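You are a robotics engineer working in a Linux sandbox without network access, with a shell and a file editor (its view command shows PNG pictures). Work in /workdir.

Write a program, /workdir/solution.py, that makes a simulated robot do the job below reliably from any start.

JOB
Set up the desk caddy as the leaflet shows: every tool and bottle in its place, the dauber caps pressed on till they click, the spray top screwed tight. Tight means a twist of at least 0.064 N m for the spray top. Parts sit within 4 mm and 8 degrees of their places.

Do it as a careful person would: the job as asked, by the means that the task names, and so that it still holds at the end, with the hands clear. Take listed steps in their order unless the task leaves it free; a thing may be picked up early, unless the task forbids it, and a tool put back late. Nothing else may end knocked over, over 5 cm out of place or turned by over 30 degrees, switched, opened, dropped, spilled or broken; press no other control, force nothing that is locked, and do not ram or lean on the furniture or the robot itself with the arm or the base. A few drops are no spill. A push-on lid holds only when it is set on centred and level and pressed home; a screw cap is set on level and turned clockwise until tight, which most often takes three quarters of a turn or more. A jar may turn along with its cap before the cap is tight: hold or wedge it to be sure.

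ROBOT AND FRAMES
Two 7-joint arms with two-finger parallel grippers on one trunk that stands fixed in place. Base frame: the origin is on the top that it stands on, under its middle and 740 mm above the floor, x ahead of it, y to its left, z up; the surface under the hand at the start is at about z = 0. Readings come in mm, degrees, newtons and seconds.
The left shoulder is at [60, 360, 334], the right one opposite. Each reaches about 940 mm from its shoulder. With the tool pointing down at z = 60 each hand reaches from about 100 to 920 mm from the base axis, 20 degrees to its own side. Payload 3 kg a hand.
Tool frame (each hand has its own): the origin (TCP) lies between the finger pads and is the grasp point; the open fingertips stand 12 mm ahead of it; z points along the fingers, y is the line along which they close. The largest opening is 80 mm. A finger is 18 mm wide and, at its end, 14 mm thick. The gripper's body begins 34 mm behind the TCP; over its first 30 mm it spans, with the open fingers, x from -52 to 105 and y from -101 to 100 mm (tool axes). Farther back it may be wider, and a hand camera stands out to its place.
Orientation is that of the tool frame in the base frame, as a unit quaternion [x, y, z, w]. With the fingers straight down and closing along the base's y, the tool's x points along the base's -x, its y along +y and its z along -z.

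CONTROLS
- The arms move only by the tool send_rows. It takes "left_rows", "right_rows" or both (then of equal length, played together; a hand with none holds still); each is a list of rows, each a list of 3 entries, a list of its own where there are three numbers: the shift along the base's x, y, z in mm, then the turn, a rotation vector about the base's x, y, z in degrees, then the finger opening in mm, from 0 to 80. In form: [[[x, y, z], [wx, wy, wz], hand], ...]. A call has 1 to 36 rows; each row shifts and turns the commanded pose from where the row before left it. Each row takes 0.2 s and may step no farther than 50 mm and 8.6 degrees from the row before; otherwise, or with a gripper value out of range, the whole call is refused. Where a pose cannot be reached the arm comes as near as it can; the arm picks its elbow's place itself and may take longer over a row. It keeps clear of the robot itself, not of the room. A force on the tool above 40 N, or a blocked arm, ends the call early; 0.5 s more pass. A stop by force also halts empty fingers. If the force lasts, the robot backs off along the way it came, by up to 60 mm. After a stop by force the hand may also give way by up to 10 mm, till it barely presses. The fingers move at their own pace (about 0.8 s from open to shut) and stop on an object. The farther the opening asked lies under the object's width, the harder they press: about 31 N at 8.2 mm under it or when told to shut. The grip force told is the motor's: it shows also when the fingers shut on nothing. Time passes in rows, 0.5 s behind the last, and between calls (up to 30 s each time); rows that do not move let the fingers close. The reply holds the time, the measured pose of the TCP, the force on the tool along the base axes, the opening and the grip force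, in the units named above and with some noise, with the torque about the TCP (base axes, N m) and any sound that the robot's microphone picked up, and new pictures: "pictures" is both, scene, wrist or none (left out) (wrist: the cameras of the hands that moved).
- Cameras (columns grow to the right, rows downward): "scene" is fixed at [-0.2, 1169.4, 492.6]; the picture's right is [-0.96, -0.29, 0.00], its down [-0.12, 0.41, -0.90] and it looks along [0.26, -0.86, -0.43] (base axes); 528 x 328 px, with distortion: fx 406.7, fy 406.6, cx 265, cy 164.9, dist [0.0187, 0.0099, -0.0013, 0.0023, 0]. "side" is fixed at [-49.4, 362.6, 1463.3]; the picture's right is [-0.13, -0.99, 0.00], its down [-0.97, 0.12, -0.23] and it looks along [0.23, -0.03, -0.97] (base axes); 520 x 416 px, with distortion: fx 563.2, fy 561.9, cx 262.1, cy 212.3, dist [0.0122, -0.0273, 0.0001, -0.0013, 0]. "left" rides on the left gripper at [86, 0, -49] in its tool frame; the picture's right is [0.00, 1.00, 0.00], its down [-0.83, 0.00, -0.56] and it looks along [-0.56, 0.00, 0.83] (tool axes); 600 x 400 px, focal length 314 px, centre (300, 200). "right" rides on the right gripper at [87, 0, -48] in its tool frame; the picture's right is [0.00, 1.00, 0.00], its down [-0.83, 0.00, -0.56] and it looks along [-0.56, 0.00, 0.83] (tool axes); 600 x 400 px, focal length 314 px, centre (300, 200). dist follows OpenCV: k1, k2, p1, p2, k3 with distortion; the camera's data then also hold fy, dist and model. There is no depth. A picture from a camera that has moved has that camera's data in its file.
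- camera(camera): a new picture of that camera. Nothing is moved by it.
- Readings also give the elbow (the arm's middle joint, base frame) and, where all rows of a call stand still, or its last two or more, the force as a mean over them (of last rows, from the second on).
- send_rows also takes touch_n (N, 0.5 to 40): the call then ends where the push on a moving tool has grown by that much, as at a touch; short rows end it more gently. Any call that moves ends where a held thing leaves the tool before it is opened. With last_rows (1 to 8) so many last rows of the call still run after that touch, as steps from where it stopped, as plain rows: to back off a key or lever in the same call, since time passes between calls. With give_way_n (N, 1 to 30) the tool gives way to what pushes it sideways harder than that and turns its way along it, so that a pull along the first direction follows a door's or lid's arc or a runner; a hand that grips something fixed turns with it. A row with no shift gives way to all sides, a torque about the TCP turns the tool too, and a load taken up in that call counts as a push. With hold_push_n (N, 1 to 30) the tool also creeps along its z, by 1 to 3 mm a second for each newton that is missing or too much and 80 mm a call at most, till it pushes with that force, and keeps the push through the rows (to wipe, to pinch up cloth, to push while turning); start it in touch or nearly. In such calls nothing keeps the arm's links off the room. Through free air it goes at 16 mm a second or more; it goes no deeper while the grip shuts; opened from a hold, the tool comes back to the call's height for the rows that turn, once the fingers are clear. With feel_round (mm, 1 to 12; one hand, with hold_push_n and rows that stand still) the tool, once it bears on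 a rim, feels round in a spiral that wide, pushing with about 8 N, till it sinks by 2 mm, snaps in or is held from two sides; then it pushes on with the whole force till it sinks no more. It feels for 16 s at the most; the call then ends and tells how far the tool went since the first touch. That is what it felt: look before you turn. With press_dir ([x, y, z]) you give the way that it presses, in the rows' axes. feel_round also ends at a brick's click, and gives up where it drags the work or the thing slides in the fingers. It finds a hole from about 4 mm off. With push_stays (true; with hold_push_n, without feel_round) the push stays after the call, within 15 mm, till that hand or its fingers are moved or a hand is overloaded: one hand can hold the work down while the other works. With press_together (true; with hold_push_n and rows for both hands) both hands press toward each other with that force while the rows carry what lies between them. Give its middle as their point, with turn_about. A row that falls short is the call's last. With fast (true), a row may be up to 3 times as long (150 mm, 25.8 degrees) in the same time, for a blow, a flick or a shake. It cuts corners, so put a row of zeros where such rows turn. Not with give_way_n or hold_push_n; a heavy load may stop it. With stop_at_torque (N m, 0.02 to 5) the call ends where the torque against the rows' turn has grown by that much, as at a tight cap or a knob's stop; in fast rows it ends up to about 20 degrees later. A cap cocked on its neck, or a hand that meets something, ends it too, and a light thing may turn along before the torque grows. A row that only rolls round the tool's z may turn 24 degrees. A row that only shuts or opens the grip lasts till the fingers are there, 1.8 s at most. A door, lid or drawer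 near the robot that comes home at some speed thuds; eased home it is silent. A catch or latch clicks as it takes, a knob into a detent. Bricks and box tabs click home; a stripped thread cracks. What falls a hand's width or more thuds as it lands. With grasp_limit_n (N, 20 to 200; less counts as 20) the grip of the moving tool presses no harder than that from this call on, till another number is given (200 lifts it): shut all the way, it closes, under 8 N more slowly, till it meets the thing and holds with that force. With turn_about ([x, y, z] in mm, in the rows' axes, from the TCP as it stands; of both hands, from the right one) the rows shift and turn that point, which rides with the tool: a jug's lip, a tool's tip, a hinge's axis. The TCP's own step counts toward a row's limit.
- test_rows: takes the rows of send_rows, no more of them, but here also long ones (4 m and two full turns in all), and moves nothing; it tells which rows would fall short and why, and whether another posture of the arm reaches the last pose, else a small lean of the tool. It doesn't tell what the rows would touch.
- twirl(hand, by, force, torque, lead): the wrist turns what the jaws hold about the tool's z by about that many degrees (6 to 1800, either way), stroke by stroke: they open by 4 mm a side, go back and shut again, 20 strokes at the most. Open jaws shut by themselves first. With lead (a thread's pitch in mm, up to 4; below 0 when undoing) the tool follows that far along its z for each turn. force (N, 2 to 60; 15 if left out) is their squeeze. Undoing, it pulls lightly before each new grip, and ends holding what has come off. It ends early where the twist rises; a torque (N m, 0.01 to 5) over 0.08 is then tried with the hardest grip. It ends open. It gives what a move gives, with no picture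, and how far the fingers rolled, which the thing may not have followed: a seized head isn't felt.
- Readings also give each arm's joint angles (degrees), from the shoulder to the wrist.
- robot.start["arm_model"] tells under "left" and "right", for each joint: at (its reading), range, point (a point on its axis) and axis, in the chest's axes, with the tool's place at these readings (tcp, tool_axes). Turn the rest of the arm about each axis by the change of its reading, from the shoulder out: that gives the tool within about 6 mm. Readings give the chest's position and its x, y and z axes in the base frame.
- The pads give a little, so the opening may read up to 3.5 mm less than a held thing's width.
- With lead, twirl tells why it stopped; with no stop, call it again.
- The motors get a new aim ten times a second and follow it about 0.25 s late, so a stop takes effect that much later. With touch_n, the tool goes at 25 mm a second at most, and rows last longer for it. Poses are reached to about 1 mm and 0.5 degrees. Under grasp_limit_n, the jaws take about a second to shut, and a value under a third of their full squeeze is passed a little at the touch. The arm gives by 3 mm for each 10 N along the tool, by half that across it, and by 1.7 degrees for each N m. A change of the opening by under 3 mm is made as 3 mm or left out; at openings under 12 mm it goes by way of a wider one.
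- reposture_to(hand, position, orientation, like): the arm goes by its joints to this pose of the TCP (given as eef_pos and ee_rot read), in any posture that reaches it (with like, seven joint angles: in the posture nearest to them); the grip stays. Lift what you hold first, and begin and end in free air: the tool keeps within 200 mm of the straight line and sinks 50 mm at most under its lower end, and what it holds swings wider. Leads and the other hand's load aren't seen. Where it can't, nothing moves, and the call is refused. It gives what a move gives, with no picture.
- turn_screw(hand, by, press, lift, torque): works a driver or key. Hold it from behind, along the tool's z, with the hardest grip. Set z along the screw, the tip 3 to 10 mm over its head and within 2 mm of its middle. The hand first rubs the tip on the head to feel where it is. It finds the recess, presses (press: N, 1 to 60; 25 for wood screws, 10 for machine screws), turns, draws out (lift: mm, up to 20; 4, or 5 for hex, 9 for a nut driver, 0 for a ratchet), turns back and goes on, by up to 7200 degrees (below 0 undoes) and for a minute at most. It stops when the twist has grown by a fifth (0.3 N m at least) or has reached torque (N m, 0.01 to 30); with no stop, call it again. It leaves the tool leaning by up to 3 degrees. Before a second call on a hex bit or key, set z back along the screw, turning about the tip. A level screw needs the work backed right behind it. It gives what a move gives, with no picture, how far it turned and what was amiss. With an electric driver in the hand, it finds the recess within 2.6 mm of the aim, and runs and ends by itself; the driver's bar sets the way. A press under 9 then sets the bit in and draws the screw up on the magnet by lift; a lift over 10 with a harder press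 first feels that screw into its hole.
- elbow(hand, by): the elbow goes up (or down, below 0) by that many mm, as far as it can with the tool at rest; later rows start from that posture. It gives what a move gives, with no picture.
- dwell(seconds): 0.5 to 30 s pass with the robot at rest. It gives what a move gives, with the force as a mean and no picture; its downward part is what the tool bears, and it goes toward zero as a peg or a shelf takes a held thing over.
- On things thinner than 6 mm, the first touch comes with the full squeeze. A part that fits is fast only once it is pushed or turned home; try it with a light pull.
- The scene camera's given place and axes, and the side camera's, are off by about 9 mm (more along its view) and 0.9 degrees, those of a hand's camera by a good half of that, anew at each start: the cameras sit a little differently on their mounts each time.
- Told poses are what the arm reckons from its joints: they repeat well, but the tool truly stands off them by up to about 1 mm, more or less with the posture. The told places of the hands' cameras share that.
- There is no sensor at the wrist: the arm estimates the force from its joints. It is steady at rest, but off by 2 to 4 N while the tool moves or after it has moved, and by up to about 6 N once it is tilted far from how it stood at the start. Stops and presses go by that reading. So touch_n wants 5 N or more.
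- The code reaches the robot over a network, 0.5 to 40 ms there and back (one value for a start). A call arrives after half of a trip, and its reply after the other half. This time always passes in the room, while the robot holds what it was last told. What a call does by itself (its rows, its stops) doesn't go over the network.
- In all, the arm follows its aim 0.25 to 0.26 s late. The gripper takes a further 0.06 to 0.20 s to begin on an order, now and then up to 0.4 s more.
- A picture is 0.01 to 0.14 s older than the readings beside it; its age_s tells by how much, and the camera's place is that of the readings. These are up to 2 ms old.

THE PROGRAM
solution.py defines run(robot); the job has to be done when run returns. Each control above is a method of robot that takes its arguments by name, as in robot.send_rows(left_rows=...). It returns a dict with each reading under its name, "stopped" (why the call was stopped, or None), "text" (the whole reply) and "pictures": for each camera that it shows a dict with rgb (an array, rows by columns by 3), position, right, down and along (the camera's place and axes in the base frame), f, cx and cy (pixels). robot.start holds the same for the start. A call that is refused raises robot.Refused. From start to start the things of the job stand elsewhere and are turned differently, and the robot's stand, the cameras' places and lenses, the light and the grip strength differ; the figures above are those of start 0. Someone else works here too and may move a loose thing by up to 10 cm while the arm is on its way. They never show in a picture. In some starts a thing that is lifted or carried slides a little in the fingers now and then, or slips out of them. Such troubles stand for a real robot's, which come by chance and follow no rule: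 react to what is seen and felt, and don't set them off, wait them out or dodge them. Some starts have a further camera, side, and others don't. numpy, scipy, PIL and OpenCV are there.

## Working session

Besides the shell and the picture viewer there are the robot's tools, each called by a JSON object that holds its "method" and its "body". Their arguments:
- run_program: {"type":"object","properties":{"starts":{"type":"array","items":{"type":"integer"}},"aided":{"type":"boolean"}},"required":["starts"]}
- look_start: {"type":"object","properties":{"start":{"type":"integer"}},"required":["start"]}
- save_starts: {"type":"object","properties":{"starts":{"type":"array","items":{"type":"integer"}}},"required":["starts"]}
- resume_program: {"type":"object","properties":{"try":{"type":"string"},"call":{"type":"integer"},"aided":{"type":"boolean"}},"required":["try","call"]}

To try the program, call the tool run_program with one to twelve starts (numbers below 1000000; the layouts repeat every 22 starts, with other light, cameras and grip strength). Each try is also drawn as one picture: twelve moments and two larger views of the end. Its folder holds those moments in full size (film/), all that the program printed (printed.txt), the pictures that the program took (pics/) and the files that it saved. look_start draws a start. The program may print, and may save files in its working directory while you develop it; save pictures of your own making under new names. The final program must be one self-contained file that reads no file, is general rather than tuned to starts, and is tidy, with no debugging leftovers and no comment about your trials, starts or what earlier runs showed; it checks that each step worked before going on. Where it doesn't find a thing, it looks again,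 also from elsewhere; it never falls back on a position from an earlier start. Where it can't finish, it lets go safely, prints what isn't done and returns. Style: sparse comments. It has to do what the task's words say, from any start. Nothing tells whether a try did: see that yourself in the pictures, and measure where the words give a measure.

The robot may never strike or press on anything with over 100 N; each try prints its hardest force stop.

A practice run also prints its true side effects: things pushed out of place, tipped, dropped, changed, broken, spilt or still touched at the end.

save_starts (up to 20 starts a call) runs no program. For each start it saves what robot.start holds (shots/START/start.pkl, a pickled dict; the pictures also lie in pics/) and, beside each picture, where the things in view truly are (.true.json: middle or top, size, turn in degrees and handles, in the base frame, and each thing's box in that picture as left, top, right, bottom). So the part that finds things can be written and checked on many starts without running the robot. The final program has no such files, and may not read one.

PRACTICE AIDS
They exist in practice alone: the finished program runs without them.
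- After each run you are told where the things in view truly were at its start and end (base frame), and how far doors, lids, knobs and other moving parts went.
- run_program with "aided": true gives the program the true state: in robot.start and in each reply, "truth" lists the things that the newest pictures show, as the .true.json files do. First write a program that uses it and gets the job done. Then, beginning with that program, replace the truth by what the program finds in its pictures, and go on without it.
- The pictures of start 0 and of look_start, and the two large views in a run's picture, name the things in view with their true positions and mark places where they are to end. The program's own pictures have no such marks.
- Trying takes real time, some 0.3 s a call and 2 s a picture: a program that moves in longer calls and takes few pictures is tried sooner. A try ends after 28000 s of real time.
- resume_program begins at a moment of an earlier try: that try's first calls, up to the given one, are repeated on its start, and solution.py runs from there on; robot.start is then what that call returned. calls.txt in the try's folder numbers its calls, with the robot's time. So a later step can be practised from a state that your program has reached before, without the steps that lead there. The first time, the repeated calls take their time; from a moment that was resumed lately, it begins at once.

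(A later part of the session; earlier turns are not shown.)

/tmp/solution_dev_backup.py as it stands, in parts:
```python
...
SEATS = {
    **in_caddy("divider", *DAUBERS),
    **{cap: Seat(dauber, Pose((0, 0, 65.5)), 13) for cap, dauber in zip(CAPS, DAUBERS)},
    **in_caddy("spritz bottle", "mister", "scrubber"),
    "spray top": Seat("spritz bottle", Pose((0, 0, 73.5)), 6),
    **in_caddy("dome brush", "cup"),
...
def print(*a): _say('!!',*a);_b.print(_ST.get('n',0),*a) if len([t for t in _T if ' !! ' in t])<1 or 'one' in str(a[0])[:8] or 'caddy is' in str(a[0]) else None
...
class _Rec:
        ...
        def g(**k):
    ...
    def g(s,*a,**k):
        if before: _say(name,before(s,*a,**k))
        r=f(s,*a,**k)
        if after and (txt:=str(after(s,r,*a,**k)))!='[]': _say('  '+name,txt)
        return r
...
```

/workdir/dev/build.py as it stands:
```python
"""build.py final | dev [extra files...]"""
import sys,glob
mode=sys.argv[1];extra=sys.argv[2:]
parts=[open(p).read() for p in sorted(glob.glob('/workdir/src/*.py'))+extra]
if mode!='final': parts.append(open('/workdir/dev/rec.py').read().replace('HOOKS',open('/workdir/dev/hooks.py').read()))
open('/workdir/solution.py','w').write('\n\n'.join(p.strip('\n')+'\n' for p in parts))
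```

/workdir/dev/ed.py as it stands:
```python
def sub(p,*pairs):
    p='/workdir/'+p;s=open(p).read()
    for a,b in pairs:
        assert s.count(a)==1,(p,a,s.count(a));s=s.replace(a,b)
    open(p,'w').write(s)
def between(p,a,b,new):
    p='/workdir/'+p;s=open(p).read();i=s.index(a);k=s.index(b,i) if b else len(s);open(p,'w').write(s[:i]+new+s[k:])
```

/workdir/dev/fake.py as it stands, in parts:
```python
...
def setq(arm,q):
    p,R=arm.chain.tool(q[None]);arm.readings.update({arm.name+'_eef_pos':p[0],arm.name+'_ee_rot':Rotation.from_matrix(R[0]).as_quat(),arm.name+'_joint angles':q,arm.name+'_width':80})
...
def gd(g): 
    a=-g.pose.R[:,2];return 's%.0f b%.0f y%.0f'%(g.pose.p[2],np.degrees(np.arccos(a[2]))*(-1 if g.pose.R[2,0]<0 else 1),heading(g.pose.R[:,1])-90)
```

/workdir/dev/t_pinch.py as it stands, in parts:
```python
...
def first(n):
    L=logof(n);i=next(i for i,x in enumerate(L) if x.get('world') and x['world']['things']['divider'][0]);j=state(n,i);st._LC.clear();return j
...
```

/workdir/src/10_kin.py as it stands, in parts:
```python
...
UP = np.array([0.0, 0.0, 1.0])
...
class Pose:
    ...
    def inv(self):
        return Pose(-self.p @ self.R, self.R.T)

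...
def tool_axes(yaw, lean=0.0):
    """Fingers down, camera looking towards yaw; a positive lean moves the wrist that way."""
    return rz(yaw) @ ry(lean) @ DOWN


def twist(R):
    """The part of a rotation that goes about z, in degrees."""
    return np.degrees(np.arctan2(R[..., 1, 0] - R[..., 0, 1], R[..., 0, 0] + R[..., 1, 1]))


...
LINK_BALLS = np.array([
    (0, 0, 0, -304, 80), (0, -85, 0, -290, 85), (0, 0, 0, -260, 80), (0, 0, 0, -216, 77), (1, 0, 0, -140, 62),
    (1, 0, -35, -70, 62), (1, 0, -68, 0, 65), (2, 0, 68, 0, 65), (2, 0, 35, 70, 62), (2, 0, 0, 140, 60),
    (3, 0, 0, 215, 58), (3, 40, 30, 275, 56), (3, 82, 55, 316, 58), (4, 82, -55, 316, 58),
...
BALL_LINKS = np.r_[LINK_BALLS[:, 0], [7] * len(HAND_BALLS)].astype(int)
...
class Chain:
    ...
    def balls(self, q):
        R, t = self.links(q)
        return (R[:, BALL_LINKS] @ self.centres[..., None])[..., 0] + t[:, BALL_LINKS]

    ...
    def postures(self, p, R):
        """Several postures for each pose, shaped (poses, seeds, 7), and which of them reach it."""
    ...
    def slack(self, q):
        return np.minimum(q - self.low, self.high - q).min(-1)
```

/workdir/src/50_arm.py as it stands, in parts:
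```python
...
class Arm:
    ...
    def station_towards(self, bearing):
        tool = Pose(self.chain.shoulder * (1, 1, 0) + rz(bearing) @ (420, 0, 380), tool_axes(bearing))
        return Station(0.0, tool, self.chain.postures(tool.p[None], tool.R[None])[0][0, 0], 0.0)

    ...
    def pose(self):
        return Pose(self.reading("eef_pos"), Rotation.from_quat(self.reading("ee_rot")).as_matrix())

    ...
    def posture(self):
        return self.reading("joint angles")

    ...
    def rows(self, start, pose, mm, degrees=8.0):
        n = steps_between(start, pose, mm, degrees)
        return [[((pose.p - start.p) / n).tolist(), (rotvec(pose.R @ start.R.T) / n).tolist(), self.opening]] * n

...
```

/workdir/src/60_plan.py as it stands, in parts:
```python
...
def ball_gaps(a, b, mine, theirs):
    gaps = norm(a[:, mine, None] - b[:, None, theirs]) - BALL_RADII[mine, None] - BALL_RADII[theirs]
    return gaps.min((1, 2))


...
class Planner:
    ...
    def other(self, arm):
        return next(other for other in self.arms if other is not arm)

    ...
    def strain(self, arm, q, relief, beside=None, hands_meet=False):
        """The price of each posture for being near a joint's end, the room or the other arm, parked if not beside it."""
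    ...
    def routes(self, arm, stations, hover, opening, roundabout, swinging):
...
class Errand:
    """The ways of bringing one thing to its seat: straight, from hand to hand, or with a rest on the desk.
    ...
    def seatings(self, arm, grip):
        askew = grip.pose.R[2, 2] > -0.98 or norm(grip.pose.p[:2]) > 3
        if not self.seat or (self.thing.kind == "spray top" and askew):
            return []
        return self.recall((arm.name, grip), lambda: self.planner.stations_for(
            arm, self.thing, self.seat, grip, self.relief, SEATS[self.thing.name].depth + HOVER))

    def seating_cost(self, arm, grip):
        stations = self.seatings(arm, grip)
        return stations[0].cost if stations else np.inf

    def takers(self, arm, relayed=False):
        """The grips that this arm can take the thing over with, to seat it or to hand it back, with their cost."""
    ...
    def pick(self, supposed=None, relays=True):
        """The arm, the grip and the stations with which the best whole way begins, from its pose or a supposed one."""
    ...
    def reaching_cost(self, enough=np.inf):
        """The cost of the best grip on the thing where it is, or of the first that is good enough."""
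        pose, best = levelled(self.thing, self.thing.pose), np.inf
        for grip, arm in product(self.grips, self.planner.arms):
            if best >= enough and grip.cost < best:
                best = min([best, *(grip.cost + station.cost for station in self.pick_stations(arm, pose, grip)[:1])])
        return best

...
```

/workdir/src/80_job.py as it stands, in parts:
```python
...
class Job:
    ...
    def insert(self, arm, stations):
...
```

```bash
cd /workdir && export OMP_NUM_THREADS=1 && cat /tmp/p1.txt | tail -3; cat > /tmp/w3.py <<'EOF'
import sys; sys.path.insert(0,'/workdir/dev')
from t_pinch import *
from fake import gd,setq
for n in ('031_start230','034_start283'):
  j=first(n);W=j.world;P=j.planner;t=W['ruler']
  for a in j.arms: a.held=None;setq(a,a.berth.posture)
  for m in SEATS:
    if m=='ruler': break
    W[m].pose=W.seat(W[m]);W[m].host=W[SEATS[m].host]
  seat=W.seat(t);print(n,seat.p,twist(seat.R));E=Errand(P,t,seat)
  for a in j.arms: print(a.name,sorted((round(float(E.seating_cost(a,g)),1),round(float(g.cost),1),gd(g)) for g in E.grips if np.isfinite(E.seating_cost(a,g)))[:8])
  G=[(h,sp,le) for h in (100,120,134,142) for sp in (0,90,180,270) for le in np.arange(-90,91,7.5)]
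  T=[seat@Pose(UP*h,tool_axes(sp,le)) for h,sp,le in G];p=np.array([x.p for x in T]);R=np.array([x.R for x in T])
  room=P.room(p,R,np.int64(32),E.relief)
  for a in j.arms:
    q,ok=a.chain.postures(p,R);o=P.other(a);rows=[]
    for i in np.flatnonzero(np.isfinite(room)):
        for qq in q[i][ok[i]]:
            b=a.chain.balls(qq[None]);every=BALL_LINKS>=0
            gs=[float(ball_gaps(b,o.chain.balls(o.station_towards(br*o.side).posture[None]),BALL_LINKS>=3,every)[0]) for br in (70,110,150)]
            rows.append((min(max(gs),float(ball_gaps(b,b,BALL_LINKS>=5,BALL_LINKS<=2)[0]),4*float(a.chain.slack(qq))),G[i],room[i],np.round(gs),round(float(ball_gaps(b,b,BALL_LINKS>=5,BALL_LINKS<=2)[0])),round(float(a.chain.slack(qq))),float(P.strain(a,qq[None],E.relief)[0].round(1))))
    seen=set()
    for r in sorted(rows,key=lambda r:-r[0]):
        if r[1] not in seen and len(seen)<7: seen.add(r[1]);print('  ',a.name,*r[1:])
EOF
python /tmp/w3.py 2>&1 | sed 's/np.float64//g'
```

```text
230 L10 146s spray:l24/1 dome :r16/2 mop b:l24/6 creas:l26/1 !!ruler !!ruler !!ruler
222 L2 47s spray:r42/1 mop b:l23/5
223 L3 52s first:r19/14 spray:r24/1 mop b:r16/8
031_start230 [194. 331.   6.] -90.45505794344861
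left []
right [(19.8, 6.1, 's140 b38 y90')]
   left (142, 90, (37.5)) 3.0 [291. 306. 329.] 7 0 inf
   left (142, 270, (0.0)) 0.0 [392. 400. 397.] -11 0 inf
   right (120, 90, (37.5)) 8.0 [-11.  -3.  19.] 249 33 21.5
   right (142, 270, (-7.5)) 8.0 [-16.  -2.  18.] 243 39 16.3
   right (120, 270, (0.0)) 8.0 [-40. -23.  18.] 242 41 inf
   right (134, 90, (37.5)) 3.0 [-16.  -7.  15.] 249 34 inf
   right (142, 90, (37.5)) 3.0 [-17.  -8.  14.] 250 50 inf
   right (134, 270, (0.0)) 3.0 [-35. -19.  12.] 242 42 inf
   right (120, 90, (30.0)) 8.0 [-21. -12.  10.] 247 37 inf
034_start283 [252. 489.   6.] -85.3683236797368
left [(2.9, 5.9, 's141 b23 y90'), (3.0, 3.9, 's138 b23 y90'), (3.0, 5.5, 's127 b23 y90'), (3.1, 2.9, 's134 b23 y90'), (3.2, 4.5, 's141 b30 y90'), (3.5, 2.5, 's137 b30 y90'), (3.9, 1.5, 's134 b30 y90'), (4.1, 3.5, 's124 b23 y90')]
right [(14.3, 3.4, 's134 b52 y0'), (14.6, 4.4, 's136 b52 y0'), (14.9, 6.4, 's139 b52 y0'), (16.9, 1.5, 's134 b-30 y-180'), (16.9, 1.5, 's134 b30 y0'), (16.9, 4.2, 's127 b-30 y-180'), (16.9, 4.2, 's127 b30 y0'), (16.9, 5.0, 's138 b60 y0')]
   left (142, 90, (45.0)) 8.0 [600. 605. 624.] 74 18 2.6
   left (142, 90, (37.5)) 3.0 [598. 605. 624.] 66 14 2.4
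   left (134, 90, (37.5)) 3.0 [597. 603. 622.] 70 14 3.1
   left (120, 90, (37.5)) 8.0 [595. 600. 619.] 77 14 7.2
   left (142, 90, (30.0)) 0.0 [595. 604. 625.] 61 10 2.4
   left (100, 90, (0.0)) 3.0 [558. 559. 574.] 60 10 5.1
   left (134, 90, (30.0)) 1.0 [594. 603. 623.] 65 10 3.1
   right (142, 180, (-52.5)) 8.0 [40. 30. 35.] 256 20 11.7
   right (142, 0, (52.5)) 8.0 [40. 30. 35.] 256 20 11.7
   right (142, 0, (60.0)) 3.0 [39. 32. 38.] 256 17 13.4
   right (142, 180, (-45.0)) 8.0 [20. 28. 33.] 256 21 13.9
   right (142, 0, (45.0)) 8.0 [20. 28. 33.] 256 21 14.0
   right (142, 180, (-30.0)) 8.0 [-27.  -1.  30.] 257 14 15.9
   right (142, 0, (30.0)) 8.0 [-27.  -1.  30.] 257 14 15.9
```

```bash
cd /workdir && export OMP_NUM_THREADS=1 && cat /tmp/p1.txt | tail -3; cat > /tmp/e6.py <<'EOF'
import sys; sys.path.insert(0,'/workdir/dev')
from ed import *
sub('src/10_kin.py',("(1, 0, 0, -140, 62),\n    (1, 0, -35, -70, 62)","(1, 0, 0, -140, 56),\n    (1, 0, -35, -70, 54)"))
EOF
python /tmp/e6.py; python dev/build.py dev; python /tmp/w3.py 2>&1 | sed 's/np.float64//g' | head -3; cat > /tmp/w4.py <<'EOF'
import sys; sys.path.insert(0,'/workdir/dev')
from t_pinch import *
from fake import gd,setq
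for n in ('031_start230',):
  j=first(n);W=j.world;P=j.planner;t=W['ruler']
  for a in j.arms: a.held=None;setq(a,a.berth.posture)
  for m in SEATS:
    if m=='ruler': break
    W[m].pose=W.seat(W[m]);W[m].host=W[SEATS[m].host]
  E=Errand(P,t,W.seat(t));k=E.pick();print(k.cost,k.arm and (k.arm.name,gd(k.grip)),E.reaching_cost())
  a=j.arms[1];setq(j.arms[0],j.arms[0].far_berth.posture)
  for c,g in E.takers(a)[:4]:
    a.held,a.hold=t,g.pose.inv();a.readings['right_width']=22;S=E.seatings(a,g);print(c,gd(g),S[0].posture,[len(P.routes(a,S,48,None,r,True)) for r in (0,1)])
EOF
python /tmp/w4.py
```

```text
222 L2 47s spray:r42/1 mop b:l23/5
223 L3 52s first:r19/14 spray:r24/1 mop b:r16/8
225 L5 51s spray:r33/1A spray:r27/3 mop b:l27/16 ruler:l17/3
031_start230 [194. 331.   6.] -90.45505794344861
left []
right [(18.8, 6.1, 's140 b38 y90'), (19.7, 3.1, 's134 b38 y90'), (24.2, 4.1, 's137 b38 y90'), (26.3, 3.8, 's123 b38 y90'), (28.3, 2.8, 's120 b38 y90')]
36.93638415000248 ('left', 's80 b-90 y90') 6.641669251181606
22.807181130656435 s134 b38 y90 [60. 50. 15. 76. 25. 70. 60.] [1, 1]
28.35003091318639 s137 b38 y90 [60. 49. 15. 76. 25. 71. 60.] [1, 1]
30.085301748583674 s123 b38 y90 [60. 51. 15. 76. 25. 70. 59.] [1, 1]
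31.073112740451617 s120 b38 y90 [60. 51. 15. 76. 25. 69. 59.] [1, 1]
```

```bash
cd /workdir && sleep 45; tail -2 /tmp/p1.txt; pgrep -af t_plan2; cat dev/rec.py | head -60
```

```text
277 L13 60s spray:l24/1 mop b:r21/12
276 L12 43s spray:r40/0 mop b:r16/8 ruler:l15/3
import pickle as _pickle, traceback as _tb, time as _time, builtins as _b
CAP_T,CAP_N=2100,14
_T=[];LOG=[];_ST={}
def _say(*a):
    _T.append('%d t%.0f '%(_ST.get('n',0),_ST.get('t',0))+' '.join(str(x) for x in a))
    with open('trace.txt','a') as f: f.write(_T[-1]+'\n')
def print(*a): _say('!!',*a);_b.print(_ST.get('n',0),*a) if len([t for t in _T if ' !! ' in t])<1 or 'one' in str(a[0])[:8] or 'caddy is' in str(a[0]) else None
def _world():
    j=_ST.get('job')
    if not j: return None
    tp=lambda q:None if q is None else (q.p.copy(),q.R.copy())
    return {'things':{n:(tp(t.pose),t.host and t.host.name,t.fast) for n,t in j.world.things.items()},'wall':j.world.wall,
      'arms':{a.name:(tp(a.camera.error),a.camera.tables,a.held and a.held.name,tp(a.hold),a.taken and [tp(x) for x in a.taken],a.opening) for a in j.arms}}
class _Rec:
    def __init__(s,robot):
        s.r=robot; s.start=dict(robot.start); s.Refused=robot.Refused; LOG.append(s.strip(robot.start))
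    def strip(s,r):
        r=dict(r); r['pictures']={c:{**p,'rgb':cv2.imencode('.png',p['rgb'],[cv2.IMWRITE_PNG_COMPRESSION,1])[1]} for c,p in (r.get('pictures') or {}).items()}; return r
    def __getattr__(s,n):
        f=getattr(s.r,n)
        def g(**k):
            w=_world();_ST['n']=len(LOG)
            if _ST.get('t',0)>CAP_T or sum(' !! ' in t for t in _T)>CAP_N: raise RuntimeError('dev cap')
            try: r=f(**k)
            except s.Refused as e:
                LOG.append({'call':(n,k),'refused':str(e),'world':w});_say('refused',n,str(e)[:80]); raise
            LOG.append({**s.strip(r),'call':(n,k),'world':w});_ST['t']=r.get('clock',_ST.get('t',0))
            odd={a:b for a,b in r.items() if any(x in a for x in ('leant','hardest','heard','out of reach','felt','feel')) and 'every row' not in a}
            if odd: _say('  odd',str(odd)[:200])
            if n=='test_rows' and 'fall short' in r['text']: _say('  test',r['text'][r['text'].find('fall short'):][12:90])
            return r
        return g
def _wrap(cls,name,before=None,after=None):
    f=getattr(cls,name)
    def g(s,*a,**k):
        if before: _say(name,before(s,*a,**k))
        r=f(s,*a,**k)
        if after and (txt:=str(after(s,r,*a,**k)))!='[]': _say('  '+name,txt)
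        return r
    setattr(cls,name,g)
def _gd(g):
    a=-g.R[:,2];return 's%.0f b%.0f y%.0f'%(g.p[2],np.degrees(np.arccos(np.clip(a[2],-1,1)))*(-1 if g.R[2,0]<0 else 1),heading(g.R[:,1])-90)
def _pd(q): return None if q is None else '%s y%.1f t%.0f'%(q.p.round(1),twist(q.R),q.tilt())
HOOKS
_run=run
def run(robot):
    np.set_printoptions(suppress=True,precision=2,linewidth=170)
    robot=_Rec(robot)
    init=Job.__init__
    def keep(s,r): init(s,r);_ST['job']=s
    Job.__init__=keep
    try: _run(robot)
    except Exception as e: _say(_tb.format_exc());_b.print('CRASH',repr(e)[:80])
    finally:
        j=_ST.get('job');LOG[0]['clutter']=j and j.world.clutter[::5,::5];LOG[0]['bulk']=j and j.world.bulk[::5,::5];_pickle.dump(LOG,open('log.pkl','wb'))
```

{"method": "run_program", "body": {"starts": [308,309,290,294,296,297,299,300,301,303,304,305], "aided": true}}

```text
start 308: the program ran to its end; ended at 2092 s after 1005 calls; force stops 0; side effects: none; picture: runs/036_start308/film.png
truly, at the start (base frame, mm): desk caddy middle [320.0, 344.0, 15.0], turned -91.0 degrees; spotted cup middle [456.0, 462.0, 39.0], turned -85.0 degrees; dome brush middle [184.0, 210.0, 28.0], turned -17.0 degrees; caddy divider middle [444.0, 296.0, 44.0], turned -86.0 degrees; pocket ruler middle [256.0, 636.0, 16.0], turned 176.0 degrees; paper creaser middle [345.0, 639.0, 17.0], turned 176.0 degrees; black dauber middle [443.0, -27.0, 39.0], turned 28.0 degrees; teal dauber middle [500.0, 126.0, 39.0], turned -143.0 degrees; pink dauber middle [519.0, 32.0, 39.0], turned -134.0 degrees; spritz bottle middle [530.0, -115.0, 40.0], turned -2.0 degrees; mini mister middle [437.0, 168.0, 41.0], turned -65.0 degrees; stamp scrubber middle [340.0, 137.0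, 31.0], turned 5.0 degrees; mop brush middle [211.0, 632.0, 20.0], turned 176.0 degrees; glue pen middle [302.0, 646.0, 20.0], turned 176.0 degrees; detail brush middle [389.0, 629.0, 19.0], turned 176.0 degrees; dauber cap middle [159.0, 444.0, 10.0], turned 11.0 degrees
truly, at the end (base frame, mm): desk caddy middle [321.0, 346.0, 15.0], turned -91.0 degrees; spotted cup middle [360.0, 449.0, 45.0], turned -91.0 degrees; dome brush middle [280.0, 455.0, 34.0], turned 147.0 degrees; caddy divider middle [322.0, 366.0, 46.0], turned -1.0 degrees; pocket ruler middle [262.0, 398.0, 81.0], turned -91.0 degrees; paper creaser middle [298.0, 397.0, 71.0], turned -91.0 degrees; black dauber middle [363.0, 329.0, 45.0], turned 85.0 degrees; teal dauber middle [361.0, 278.0, 45.0], turned -174.0 degrees; pink dauber middle [361.0, 229.0, 45.0], turned -135.0 degrees; spritz bottle middle [281.0, 330.0, 46.0], turned -9.0 degrees; mini mister middle [280.0, 281.0, 47.0], turned -67.0 degrees; stamp scrubber middle [278.0, 230.0, 37.0], turned 31.0 degrees; mop brush middle [373.0, 429.0, 94.0], turned 91.0 degrees; glue pen middle [347.0, 429.0, 73.0], turned 166.0 degrees; detail brush middle [360.0, 452.0, 85.0], turned 141.0 degrees; dauber cap middle [159.0, 444.0, 10.0], turned 11.0 degrees
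CRASH RuntimeError('dev cap')

start 309: the program ran to its end; ended at 258 s after 159 calls; force stops 0; side effects: caddy dome is still touched; picture: runs/036_start309/film.png
truly, at the start (base frame, mm): desk caddy middle [305.0, 309.0, 15.0], turned -91.0 degrees; spotted cup middle [456.0, 420.0, 39.0], turned -149.0 degrees; dome brush middle [135.0, 230.0, 28.0], turned 2.0 degrees; caddy divider middle [489.0, 257.0, 44.0], turned -82.0 degrees; pocket ruler middle [227.0, 643.0, 16.0], turned 176.0 degrees; paper creaser middle [315.0, 647.0, 17.0], turned 176.0 degrees; black dauber middle [384.0, -54.0, 39.0], turned 49.0 degrees; teal dauber middle [491.0, 104.0, 39.0], turned 56.0 degrees; pink dauber middle [494.0, 45.0, 39.0], turned 171.0 degrees; spritz bottle middle [138.0, 70.0, 40.0], turned 7.0 degrees; mini mister middle [126.0, 131.0, 41.0], turned 119.0 degrees; stamp scrubber middle [530.0, -35.0, 31.0], turned -82.0 degrees; mop brush middle [182.0, 638.0, 20.0], turned 176.0 degrees; glue pen middle [273.0, 654.0, 20.0], turned 176.0 degrees; detail brush middle [360.0, 637.0, 19.0], turned 176.0 degrees; dauber cap middle [182.0, 311.0, 10.0], turned 16.0 degrees
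truly, at the end (base frame, mm): desk caddy middle [305.0, 309.0, 15.0], turned -91.0 degrees; spotted cup middle [456.0, 420.0, 39.0], turned -149.0 degrees; dome brush middle [134.0, 230.0, 68.0], turned 2.0 degrees; caddy divider middle [489.0, 257.0, 44.0], turned -82.0 degrees; pocket ruler middle [227.0, 643.0, 16.0], turned 176.0 degrees; paper creaser middle [315.0, 647.0, 17.0], turned 176.0 degrees; black dauber middle [384.0, -54.0, 39.0], turned 49.0 degrees; teal dauber middle [491.0, 104.0, 39.0], turned 56.0 degrees; pink dauber middle [494.0, 45.0, 39.0], turned 171.0 degrees; spritz bottle middle [138.0, 70.0, 40.0], turned 7.0 degrees; mini mister middle [126.0, 131.0, 41.0], turned 119.0 degrees; stamp scrubber middle [530.0, -35.0, 31.0], turned -82.0 degrees; mop brush middle [182.0, 638.0, 20.0], turned 176.0 degrees; glue pen middle [273.0, 654.0, 20.0], turned 176.0 degrees; detail brush middle [360.0, 637.0, 19.0], turned 176.0 degrees; dauber cap middle [182.0, 311.0, 10.0], turned 16.0 degrees
CRASH RuntimeError('dev cap')

start 290: the program ran to its end; ended at 1643 s after 794 calls; force stops 0; side effects: none; picture: runs/036_start290/film.png
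truly, at the start (base frame, mm): desk caddy middle [316.0, 223.0, 15.0], turned -90.0 degrees; spotted cup middle [463.0, 13.0, 39.0], turned -94.0 degrees; dome brush middle [189.0, 138.0, 28.0], turned 103.0 degrees; caddy divider middle [479.0, 223.0, 44.0], turned -87.0 degrees; pocket ruler middle [222.0, 528.0, 16.0], turned 147.0 degrees; paper creaser middle [301.0, 489.0, 17.0], turned 147.0 degrees; black dauber middle [100.0, -56.0, 39.0], turned 172.0 degrees; teal dauber middle [182.0, 291.0, 39.0], turned -96.0 degrees; pink dauber middle [473.0, -98.0, 39.0], turned -145.0 degrees; spritz bottle middle [312.0, -48.0, 40.0], turned -140.0 degrees; mini mister middle [371.0, -79.0, 41.0], turned -130.0 degrees; stamp scrubber middle [228.0, -126.0, 31.0], turned 159.0 degrees; mop brush middle [180.0, 546.0, 20.0], turned 147.0 degrees; glue pen middle [267.0, 516.0, 20.0], turned 147.0 degrees; detail brush middle [335.0, 458.0, 19.0], turned 147.0 degrees; dauber cap middle [354.0, 22.0, 10.0], turned 134.0 degrees
truly, at the end (base frame, mm): desk caddy middle [316.0, 224.0, 15.0], turned -90.0 degrees; spotted cup middle [353.0, 326.0, 45.0], turned -91.0 degrees; dome brush middle [273.0, 332.0, 34.0], turned -9.0 degrees; caddy divider middle [316.0, 244.0, 46.0], turned 0.0 degrees; pocket ruler middle [234.0, 520.0, 16.0], turned 140.0 degrees; paper creaser middle [301.0, 489.0, 17.0], turned 147.0 degrees; black dauber middle [359.0, 208.0, 45.0], turned 141.0 degrees; teal dauber middle [358.0, 157.0, 45.0], turned 173.0 degrees; pink dauber middle [359.0, 107.0, 45.0], turned -160.0 degrees; spritz bottle middle [277.0, 207.0, 46.0], turned 15.0 degrees; mini mister middle [276.0, 157.0, 47.0], turned 109.0 degrees; stamp scrubber middle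 [276.0, 108.0, 37.0], turned -5.0 degrees; mop brush middle [366.0, 304.0, 94.0], turned -6.0 degrees; glue pen middle [340.0, 306.0, 73.0], turned 89.0 degrees; detail brush middle [354.0, 328.0, 85.0], turned 131.0 degrees; dauber cap middle [358.0, 157.0, 80.0], turned 179.0 degrees
794 Not done: creaser, ruler

start 294: the program ran to its end; ended at 1343 s after 702 calls; force stops 0; side effects: none; picture: runs/036_start294/film.png
truly, at the start (base frame, mm): desk caddy middle [308.0, -70.0, 15.0], turned -90.0 degrees; spotted cup middle [468.0, 65.0, 39.0], turned -137.0 degrees; dome brush middle [272.0, -314.0, 28.0], turned 155.0 degrees; caddy divider middle [478.0, -177.0, 44.0], turned -81.0 degrees; pocket ruler middle [189.0, 203.0, 16.0], turned 176.0 degrees; paper creaser middle [278.0, 207.0, 17.0], turned 176.0 degrees; black dauber middle [594.0, -400.0, 39.0], turned 40.0 degrees; teal dauber middle [502.0, -312.0, 39.0], turned -61.0 degrees; pink dauber middle [295.0, -438.0, 39.0], turned 33.0 degrees; spritz bottle middle [402.0, -256.0, 40.0], turned 66.0 degrees; mini mister middle [300.0, -248.0, 41.0], turned 122.0 degrees; stamp scrubber middle [229.0, -406.0, 31.0], turned -123.0 degrees; mop brush middle [144.0, 198.0, 20.0], turned 176.0 degrees; glue pen middle [235.0, 214.0, 20.0], turned 176.0 degrees; detail brush middle [322.0, 196.0, 19.0], turned 176.0 degrees; dauber cap middle [162.0, -115.0, 10.0], turned 85.0 degrees
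truly, at the end (base frame, mm): desk caddy middle [308.0, -71.0, 15.0], turned -90.0 degrees; spotted cup middle [344.0, 34.0, 45.0], turned -88.0 degrees; dome brush middle [266.0, 37.0, 34.0], turned 170.0 degrees; caddy divider middle [308.0, -51.0, 46.0], turned -180.0 degrees; pocket ruler middle [251.0, -19.0, 81.0], turned -90.0 degrees; paper creaser middle [284.0, -19.0, 71.0], turned -90.0 degrees; black dauber middle [350.0, -87.0, 45.0], turned 132.0 degrees; teal dauber middle [351.0, -137.0, 45.0], turned -168.0 degrees; pink dauber middle [351.0, -187.0, 45.0], turned -103.0 degrees; spritz bottle middle [268.0, -87.0, 46.0], turned -70.0 degrees; mini mister middle [269.0, -137.0, 47.0], turned 124.0 degrees; stamp scrubber middle [270.0, -187.0, 37.0], turned 102.0 degrees; mop brush middle [358.0, 14.0, 94.0], turned 65.0 degrees; glue pen middle [332.0, 12.0, 73.0], turned 93.0 degrees; detail brush middle [343.0, 36.0, 85.0], turned 128.0 degrees; dauber cap middle [350.0, -87.0, 80.0], turned 85.0 degrees
702 The caddy is set up.

start 296: the program ran to its end; ended at 1834 s after 906 calls; force stops 0; side effects: caddy ruler is still touched; picture: runs/036_start296/film.png
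truly, at the start (base frame, mm): desk caddy middle [253.0, 280.0, 15.0], turned -90.0 degrees; spotted cup middle [395.0, 358.0, 39.0], turned -67.0 degrees; dome brush middle [21.0, 97.0, 28.0], turned -47.0 degrees; caddy divider middle [371.0, 220.0, 44.0], turned -88.0 degrees; pocket ruler middle [214.0, 558.0, 16.0], turned -154.0 degrees; paper creaser middle [289.0, 606.0, 17.0], turned -154.0 degrees; black dauber middle [234.0, -87.0, 39.0], turned 2.0 degrees; teal dauber middle [375.0, -45.0, 39.0], turned 100.0 degrees; pink dauber middle [122.0, 228.0, 39.0], turned -27.0 degrees; spritz bottle middle [195.0, -23.0, 40.0], turned -86.0 degrees; mini mister middle [376.0, 10.0, 41.0], turned -153.0 degrees; stamp scrubber middle [134.0, 152.0, 31.0], turned -41.0 degrees; mop brush middle [177.0, 532.0, 20.0], turned -154.0 degrees; glue pen middle [249.0, 591.0, 20.0], turned -154.0 degrees; detail brush middle [333.0, 619.0, 19.0], turned -154.0 degrees; dauber cap middle [278.0, 94.0, 10.0], turned -6.0 degrees
truly, at the end (base frame, mm): desk caddy middle [256.0, 281.0, 15.0], turned -94.0 degrees; spotted cup middle [298.0, 382.0, 45.0], turned -94.0 degrees; dome brush middle [220.0, 393.0, 34.0], turned -36.0 degrees; caddy divider middle [258.0, 301.0, 46.0], turned -4.0 degrees; pocket ruler middle [199.0, 337.0, 130.0], turned -93.0 degrees; paper creaser middle [235.0, 334.0, 71.0], turned -94.0 degrees; black dauber middle [296.0, 261.0, 45.0], turned -171.0 degrees; teal dauber middle [293.0, 211.0, 45.0], turned 100.0 degrees; pink dauber middle [291.0, 162.0, 45.0], turned -56.0 degrees; spritz bottle middle [216.0, 267.0, 46.0], turned 41.0 degrees; mini mister middle [211.0, 218.0, 47.0], turned -157.0 degrees; stamp scrubber middle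 [208.0, 168.0, 37.0], turned -75.0 degrees; mop brush middle [310.0, 360.0, 94.0], turned -154.0 degrees; glue pen middle [284.0, 361.0, 73.0], turned 87.0 degrees; detail brush middle [298.0, 385.0, 85.0], turned 129.0 degrees; dauber cap middle [293.0, 211.0, 80.0], turned 26.0 degrees
CRASH RuntimeError('dev cap')

start 297: the program ran to its end; ended at 1466 s after 758 calls; force stops 0; side effects: none; picture: runs/036_start297/film.png
truly, at the start (base frame, mm): desk caddy middle [308.0, 30.0, 15.0], turned -90.0 degrees; spotted cup middle [454.0, 118.0, 39.0], turned 69.0 degrees; dome brush middle [485.0, -305.0, 28.0], turned -151.0 degrees; caddy divider middle [506.0, -49.0, 44.0], turned -92.0 degrees; pocket ruler middle [246.0, 336.0, 16.0], turned -161.0 degrees; paper creaser middle [326.0, 375.0, 17.0], turned -161.0 degrees; black dauber middle [375.0, -278.0, 39.0], turned -172.0 degrees; teal dauber middle [291.0, -194.0, 39.0], turned 74.0 degrees; pink dauber middle [472.0, -216.0, 39.0], turned -163.0 degrees; spritz bottle middle [235.0, -286.0, 40.0], turned -125.0 degrees; mini mister middle [434.0, -138.0, 41.0], turned 97.0 degrees; stamp scrubber middle [108.0, -27.0, 31.0], turned 167.0 degrees; mop brush middle [206.0, 314.0, 20.0], turned -161.0 degrees; glue pen middle [284.0, 364.0, 20.0], turned -161.0 degrees; detail brush middle [371.0, 382.0, 19.0], turned -161.0 degrees; dauber cap middle [190.0, -117.0, 10.0], turned -179.0 degrees
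truly, at the end (base frame, mm): desk caddy middle [307.0, 29.0, 15.0], turned -90.0 degrees; spotted cup middle [343.0, 132.0, 45.0], turned -91.0 degrees; dome brush middle [264.0, 138.0, 34.0], turned 29.0 degrees; caddy divider middle [308.0, 49.0, 46.0], turned 0.0 degrees; pocket ruler middle [247.0, 82.0, 81.0], turned -90.0 degrees; paper creaser middle [284.0, 82.0, 71.0], turned -90.0 degrees; black dauber middle [349.0, 13.0, 45.0], turned 117.0 degrees; teal dauber middle [349.0, -37.0, 45.0], turned 82.0 degrees; pink dauber middle [350.0, -87.0, 45.0], turned -164.0 degrees; spritz bottle middle [268.0, 13.0, 46.0], turned 37.0 degrees; mini mister middle [267.0, -38.0, 47.0], turned 96.0 degrees; stamp scrubber middle [266.0, -86.0, 37.0], turned 77.0 degrees; mop brush middle [356.0, 111.0, 94.0], turned 64.0 degrees; glue pen middle [329.0, 113.0, 73.0], turned 122.0 degrees; detail brush middle [343.0, 134.0, 85.0], turned 132.0 degrees; dauber cap middle [349.0, 13.0, 80.0], turned -136.0 degrees
758 The caddy is set up.

start 299: the program ran to its end; ended at 1589 s after 744 calls; force stops 0; side effects: caddy pink cap is still touched; picture: runs/036_start299/film.png
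truly, at the start (base frame, mm): desk caddy middle [318.0, 7.0, 15.0], turned -90.0 degrees; spotted cup middle [599.0, 285.0, 39.0], turned 18.0 degrees; dome brush middle [473.0, 55.0, 28.0], turned 83.0 degrees; caddy divider middle [475.0, -72.0, 44.0], turned -100.0 degrees; pocket ruler middle [273.0, 303.0, 16.0], turned -175.0 degrees; paper creaser middle [360.0, 320.0, 17.0], turned -175.0 degrees; black dauber middle [64.0, -179.0, 39.0], turned -101.0 degrees; teal dauber middle [252.0, -226.0, 39.0], turned 177.0 degrees; pink dauber middle [455.0, -351.0, 39.0], turned -116.0 degrees; spritz bottle middle [360.0, -344.0, 40.0], turned 90.0 degrees; mini mister middle [165.0, -274.0, 41.0], turned -179.0 degrees; stamp scrubber middle [540.0, -326.0, 31.0], turned 28.0 degrees; mop brush middle [228.0, 292.0, 20.0], turned -175.0 degrees; glue pen middle [317.0, 320.0, 20.0], turned -175.0 degrees; detail brush middle [405.0, 316.0, 19.0], turned -175.0 degrees; dauber cap middle [391.0, -183.0, 10.0], turned -164.0 degrees
truly, at the end (base frame, mm): desk caddy middle [317.0, 9.0, 15.0], turned -90.0 degrees; spotted cup middle [599.0, 285.0, 39.0], turned 18.0 degrees; dome brush middle [274.0, 119.0, 34.0], turned -6.0 degrees; caddy divider middle [317.0, 29.0, 46.0], turned -180.0 degrees; pocket ruler middle [257.0, 62.0, 81.0], turned -90.0 degrees; paper creaser middle [293.0, 62.0, 71.0], turned -90.0 degrees; black dauber middle [359.0, -6.0, 45.0], turned 127.0 degrees; teal dauber middle [360.0, -56.0, 45.0], turned -108.0 degrees; pink dauber middle [359.0, -106.0, 45.0], turned 131.0 degrees; spritz bottle middle [276.0, -6.0, 46.0], turned 11.0 degrees; mini mister middle [278.0, -57.0, 47.0], turned -29.0 degrees; stamp scrubber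 middle [277.0, -106.0, 37.0], turned 88.0 degrees; mop brush middle [228.0, 292.0, 20.0], turned -175.0 degrees; glue pen middle [317.0, 320.0, 20.0], turned -175.0 degrees; detail brush middle [405.0, 316.0, 19.0], turned -175.0 degrees; dauber cap middle [360.0, -56.0, 80.0], turned -165.0 degrees
CRASH RuntimeError('dev cap')

start 300: the program ran to its end; ended at 1934 s after 839 calls; force stops 0; side effects: none; picture: runs/036_start300/film.png
truly, at the start (base frame, mm): desk caddy middle [313.0, 327.0, 15.0], turned -89.0 degrees; spotted cup middle [520.0, 654.0, 39.0], turned -123.0 degrees; dome brush middle [424.0, 39.0, 28.0], turned -85.0 degrees; caddy divider middle [441.0, 180.0, 44.0], turned -99.0 degrees; pocket ruler middle [254.0, 640.0, 16.0], turned 171.0 degrees; paper creaser middle [343.0, 635.0, 17.0], turned 171.0 degrees; black dauber middle [506.0, -19.0, 39.0], turned 178.0 degrees; teal dauber middle [454.0, 388.0, 39.0], turned 74.0 degrees; pink dauber middle [224.0, 23.0, 39.0], turned 102.0 degrees; spritz bottle middle [86.0, 136.0, 40.0], turned -17.0 degrees; mini mister middle [269.0, -43.0, 41.0], turned 163.0 degrees; stamp scrubber middle [180.0, 208.0, 31.0], turned 60.0 degrees; mop brush middle [209.0, 640.0, 20.0], turned 170.0 degrees; glue pen middle [301.0, 646.0, 20.0], turned 171.0 degrees; detail brush middle [386.0, 620.0, 19.0], turned 171.0 degrees; dauber cap middle [214.0, 130.0, 10.0], turned 2.0 degrees
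truly, at the end (base frame, mm): desk caddy middle [315.0, 328.0, 15.0], turned -88.0 degrees; spotted cup middle [346.0, 432.0, 45.0], turned -83.0 degrees; dome brush middle [269.0, 434.0, 34.0], turned 157.0 degrees; caddy divider middle [314.0, 348.0, 46.0], turned 2.0 degrees; pocket ruler middle [255.0, 378.0, 81.0], turned -88.0 degrees; paper creaser middle [289.0, 380.0, 71.0], turned -88.0 degrees; black dauber middle [358.0, 313.0, 45.0], turned -89.0 degrees; teal dauber middle [359.0, 263.0, 45.0], turned 104.0 degrees; pink dauber middle [360.0, 213.0, 45.0], turned 88.0 degrees; spritz bottle middle [275.0, 310.0, 46.0], turned 137.0 degrees; mini mister middle [277.0, 261.0, 47.0], turned 12.0 degrees; stamp scrubber middle [279.0, 210.0, 37.0], turned 33.0 degrees; mop brush middle [362.0, 414.0, 94.0], turned 77.0 degrees; glue pen middle [336.0, 411.0, 73.0], turned 172.0 degrees; detail brush middle [347.0, 435.0, 85.0], turned 149.0 degrees; dauber cap middle [358.0, 313.0, 80.0], turned -9.0 degrees
839 Not done: spray top

start 301: the program ran to its end; ended at 1763 s after 899 calls; force stops 0; side effects: none; picture: runs/036_start301/film.png
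truly, at the start (base frame, mm): desk caddy middle [335.0, 204.0, 15.0], turned -94.0 degrees; spotted cup middle [482.0, 309.0, 39.0], turned -99.0 degrees; dome brush middle [416.0, -75.0, 28.0], turned -156.0 degrees; caddy divider middle [480.0, 153.0, 44.0], turned -92.0 degrees; pocket ruler middle [335.0, 500.0, 16.0], turned 178.0 degrees; paper creaser middle [423.0, 507.0, 17.0], turned 178.0 degrees; black dauber middle [338.0, -121.0, 39.0], turned -174.0 degrees; teal dauber middle [457.0, 3.0, 39.0], turned -179.0 degrees; pink dauber middle [298.0, -28.0, 39.0], turned 141.0 degrees; spritz bottle middle [552.0, -205.0, 40.0], turned 177.0 degrees; mini mister middle [476.0, -150.0, 41.0], turned 69.0 degrees; stamp scrubber middle [80.0, 113.0, 31.0], turned -108.0 degrees; mop brush middle [290.0, 494.0, 20.0], turned 178.0 degrees; glue pen middle [381.0, 512.0, 20.0], turned 178.0 degrees; detail brush middle [468.0, 498.0, 19.0], turned 178.0 degrees; dauber cap middle [160.0, 273.0, 10.0], turned -59.0 degrees
truly, at the end (base frame, mm): desk caddy middle [336.0, 205.0, 15.0], turned -94.0 degrees; spotted cup middle [380.0, 306.0, 45.0], turned -94.0 degrees; dome brush middle [300.0, 317.0, 34.0], turned 66.0 degrees; caddy divider middle [338.0, 225.0, 46.0], turned 176.0 degrees; pocket ruler middle [279.0, 261.0, 81.0], turned -94.0 degrees; paper creaser middle [316.0, 258.0, 71.0], turned -94.0 degrees; black dauber middle [376.0, 186.0, 45.0], turned -152.0 degrees; teal dauber middle [374.0, 137.0, 45.0], turned -157.0 degrees; pink dauber middle [370.0, 86.0, 45.0], turned 137.0 degrees; spritz bottle middle [295.0, 192.0, 46.0], turned -68.0 degrees; mini mister middle [292.0, 142.0, 47.0], turned 66.0 degrees; stamp scrubber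 middle [288.0, 93.0, 37.0], turned 84.0 degrees; mop brush middle [392.0, 285.0, 94.0], turned 75.0 degrees; glue pen middle [365.0, 286.0, 73.0], turned 144.0 degrees; detail brush middle [380.0, 309.0, 85.0], turned 125.0 degrees; dauber cap middle [160.0, 273.0, 10.0], turned -59.0 degrees
899 Not done: third cap

start 303: the program ran to its end; ended at 1430 s after 709 calls; force stops 0; side effects: none; picture: runs/036_start303/film.png
truly, at the start (base frame, mm): desk caddy middle [308.0, 330.0, 15.0], turned -90.0 degrees; spotted cup middle [445.0, 444.0, 39.0], turned -73.0 degrees; dome brush middle [138.0, 132.0, 28.0], turned -6.0 degrees; caddy divider middle [429.0, 259.0, 44.0], turned -87.0 degrees; pocket ruler middle [181.0, 658.0, 16.0], turned 150.0 degrees; paper creaser middle [262.0, 624.0, 17.0], turned 150.0 degrees; black dauber middle [318.0, 127.0, 39.0], turned -56.0 degrees; teal dauber middle [171.0, 202.0, 39.0], turned -159.0 degrees; pink dauber middle [201.0, -16.0, 39.0], turned 158.0 degrees; spritz bottle middle [85.0, -13.0, 40.0], turned -100.0 degrees; mini mister middle [260.0, 47.0, 41.0], turned -68.0 degrees; stamp scrubber middle [224.0, -78.0, 31.0], turned -161.0 degrees; mop brush middle [138.0, 674.0, 20.0], turned 150.0 degrees; glue pen middle [227.0, 648.0, 20.0], turned 150.0 degrees; detail brush middle [298.0, 595.0, 19.0], turned 150.0 degrees; dauber cap middle [181.0, 276.0, 10.0], turned -30.0 degrees
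truly, at the end (base frame, mm): desk caddy middle [309.0, 330.0, 15.0], turned -90.0 degrees; spotted cup middle [345.0, 435.0, 45.0], turned -90.0 degrees; dome brush middle [266.0, 438.0, 34.0], turned 114.0 degrees; caddy divider middle [310.0, 350.0, 46.0], turned 0.0 degrees; pocket ruler middle [251.0, 382.0, 81.0], turned -91.0 degrees; paper creaser middle [285.0, 382.0, 71.0], turned -90.0 degrees; black dauber middle [352.0, 315.0, 45.0], turned 35.0 degrees; teal dauber middle [351.0, 263.0, 45.0], turned 179.0 degrees; pink dauber middle [350.0, 214.0, 45.0], turned 158.0 degrees; spritz bottle middle [270.0, 315.0, 46.0], turned -54.0 degrees; mini mister middle [270.0, 265.0, 47.0], turned 127.0 degrees; stamp scrubber middle [270.0, 215.0, 37.0], turned -13.0 degrees; mop brush middle [358.0, 416.0, 94.0], turned 79.0 degrees; glue pen middle [332.0, 416.0, 73.0], turned 167.0 degrees; detail brush middle [345.0, 437.0, 85.0], turned 143.0 degrees; dauber cap middle [352.0, 315.0, 80.0], turned 90.0 degrees
709 The caddy is set up.

start 304: the program ran to its end; ended at 1322 s after 651 calls; force stops 0; side effects: none; picture: runs/036_start304/film.png
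truly, at the start (base frame, mm): desk caddy middle [304.0, 313.0, 15.0], turned -87.0 degrees; spotted cup middle [539.0, 633.0, 39.0], turned -136.0 degrees; dome brush middle [539.0, 26.0, 28.0], turned 30.0 degrees; caddy divider middle [451.0, 279.0, 44.0], turned -92.0 degrees; pocket ruler middle [235.0, 579.0, 16.0], turned 170.0 degrees; paper creaser middle [323.0, 574.0, 17.0], turned 170.0 degrees; black dauber middle [388.0, 45.0, 39.0], turned 94.0 degrees; teal dauber middle [122.0, 118.0, 39.0], turned 105.0 degrees; pink dauber middle [321.0, 79.0, 39.0], turned -37.0 degrees; spritz bottle middle [257.0, 34.0, 40.0], turned 39.0 degrees; mini mister middle [537.0, -53.0, 41.0], turned -94.0 degrees; stamp scrubber middle [331.0, -51.0, 31.0], turned 176.0 degrees; mop brush middle [189.0, 580.0, 20.0], turned 170.0 degrees; glue pen middle [281.0, 585.0, 20.0], turned 170.0 degrees; detail brush middle [366.0, 559.0, 19.0], turned 170.0 degrees; dauber cap middle [454.0, 119.0, 10.0], turned -12.0 degrees
truly, at the end (base frame, mm): desk caddy middle [304.0, 312.0, 15.0], turned -86.0 degrees; spotted cup middle [335.0, 417.0, 45.0], turned -86.0 degrees; dome brush middle [254.0, 416.0, 34.0], turned -87.0 degrees; caddy divider middle [303.0, 332.0, 46.0], turned 4.0 degrees; pocket ruler middle [241.0, 361.0, 81.0], turned -87.0 degrees; paper creaser middle [277.0, 363.0, 71.0], turned -86.0 degrees; black dauber middle [348.0, 300.0, 45.0], turned -174.0 degrees; teal dauber middle [350.0, 249.0, 45.0], turned 110.0 degrees; pink dauber middle [354.0, 199.0, 45.0], turned -33.0 degrees; spritz bottle middle [266.0, 293.0, 46.0], turned -60.0 degrees; mini mister middle [268.0, 245.0, 47.0], turned -60.0 degrees; stamp scrubber middle [273.0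, 194.0, 37.0], turned -15.0 degrees; mop brush middle [349.0, 398.0, 94.0], turned 77.0 degrees; glue pen middle [324.0, 396.0, 73.0], turned 97.0 degrees; detail brush middle [335.0, 418.0, 85.0], turned 102.0 degrees; dauber cap middle [348.0, 300.0, 80.0], turned -117.0 degrees
651 The caddy is set up.

start 305: the program ran to its end; ended at 1055 s after 509 calls; force stops 0; side effects: none; picture: runs/036_start305/film.png
truly, at the start (base frame, mm): desk caddy middle [316.0, 442.0, 15.0], turned -85.0 degrees; spotted cup middle [470.0, 539.0, 39.0], turned 3.0 degrees; dome brush middle [489.0, 221.0, 28.0], turned -89.0 degrees; caddy divider middle [459.0, 385.0, 44.0], turned -91.0 degrees; pocket ruler middle [224.0, 726.0, 16.0], turned 171.0 degrees; paper creaser middle [313.0, 723.0, 17.0], turned 171.0 degrees; black dauber middle [272.0, 61.0, 39.0], turned 46.0 degrees; teal dauber middle [325.0, 140.0, 39.0], turned 111.0 degrees; pink dauber middle [436.0, 129.0, 39.0], turned 134.0 degrees; spritz bottle middle [288.0, 252.0, 40.0], turned 27.0 degrees; mini mister middle [610.0, 157.0, 41.0], turned -51.0 degrees; stamp scrubber middle [639.0, 269.0, 31.0], turned -1.0 degrees; mop brush middle [179.0, 725.0, 20.0], turned 171.0 degrees; glue pen middle [271.0, 733.0, 20.0], turned 171.0 degrees; detail brush middle [356.0, 708.0, 19.0], turned 171.0 degrees; dauber cap middle [160.0, 243.0, 10.0], turned -12.0 degrees
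truly, at the end (base frame, mm): desk caddy middle [314.0, 442.0, 15.0], turned -85.0 degrees; spotted cup middle [470.0, 539.0, 39.0], turned 3.0 degrees; dome brush middle [461.0, 160.0, 28.0], turned 15.0 degrees; caddy divider middle [313.0, 462.0, 46.0], turned 5.0 degrees; pocket ruler middle [224.0, 726.0, 16.0], turned 171.0 degrees; paper creaser middle [313.0, 723.0, 17.0], turned 171.0 degrees; black dauber middle [358.0, 430.0, 45.0], turned 66.0 degrees; teal dauber middle [361.0, 379.0, 45.0], turned 168.0 degrees; pink dauber middle [366.0, 330.0, 45.0], turned 156.0 degrees; spritz bottle middle [276.0, 423.0, 46.0], turned -26.0 degrees; mini mister middle [280.0, 373.0, 47.0], turned 44.0 degrees; stamp scrubber middle [283.0, 322.0, 37.0], turned 49.0 degrees; mop brush middle [179.0, 725.0, 20.0], turned 171.0 degrees; glue pen middle [271.0, 733.0, 20.0], turned 171.0 degrees; detail brush middle [356.0, 708.0, 19.0], turned 171.0 degrees; dauber cap middle [358.0, 430.0, 80.0], turned -38.0 degrees
CRASH RuntimeError('dev cap')
```

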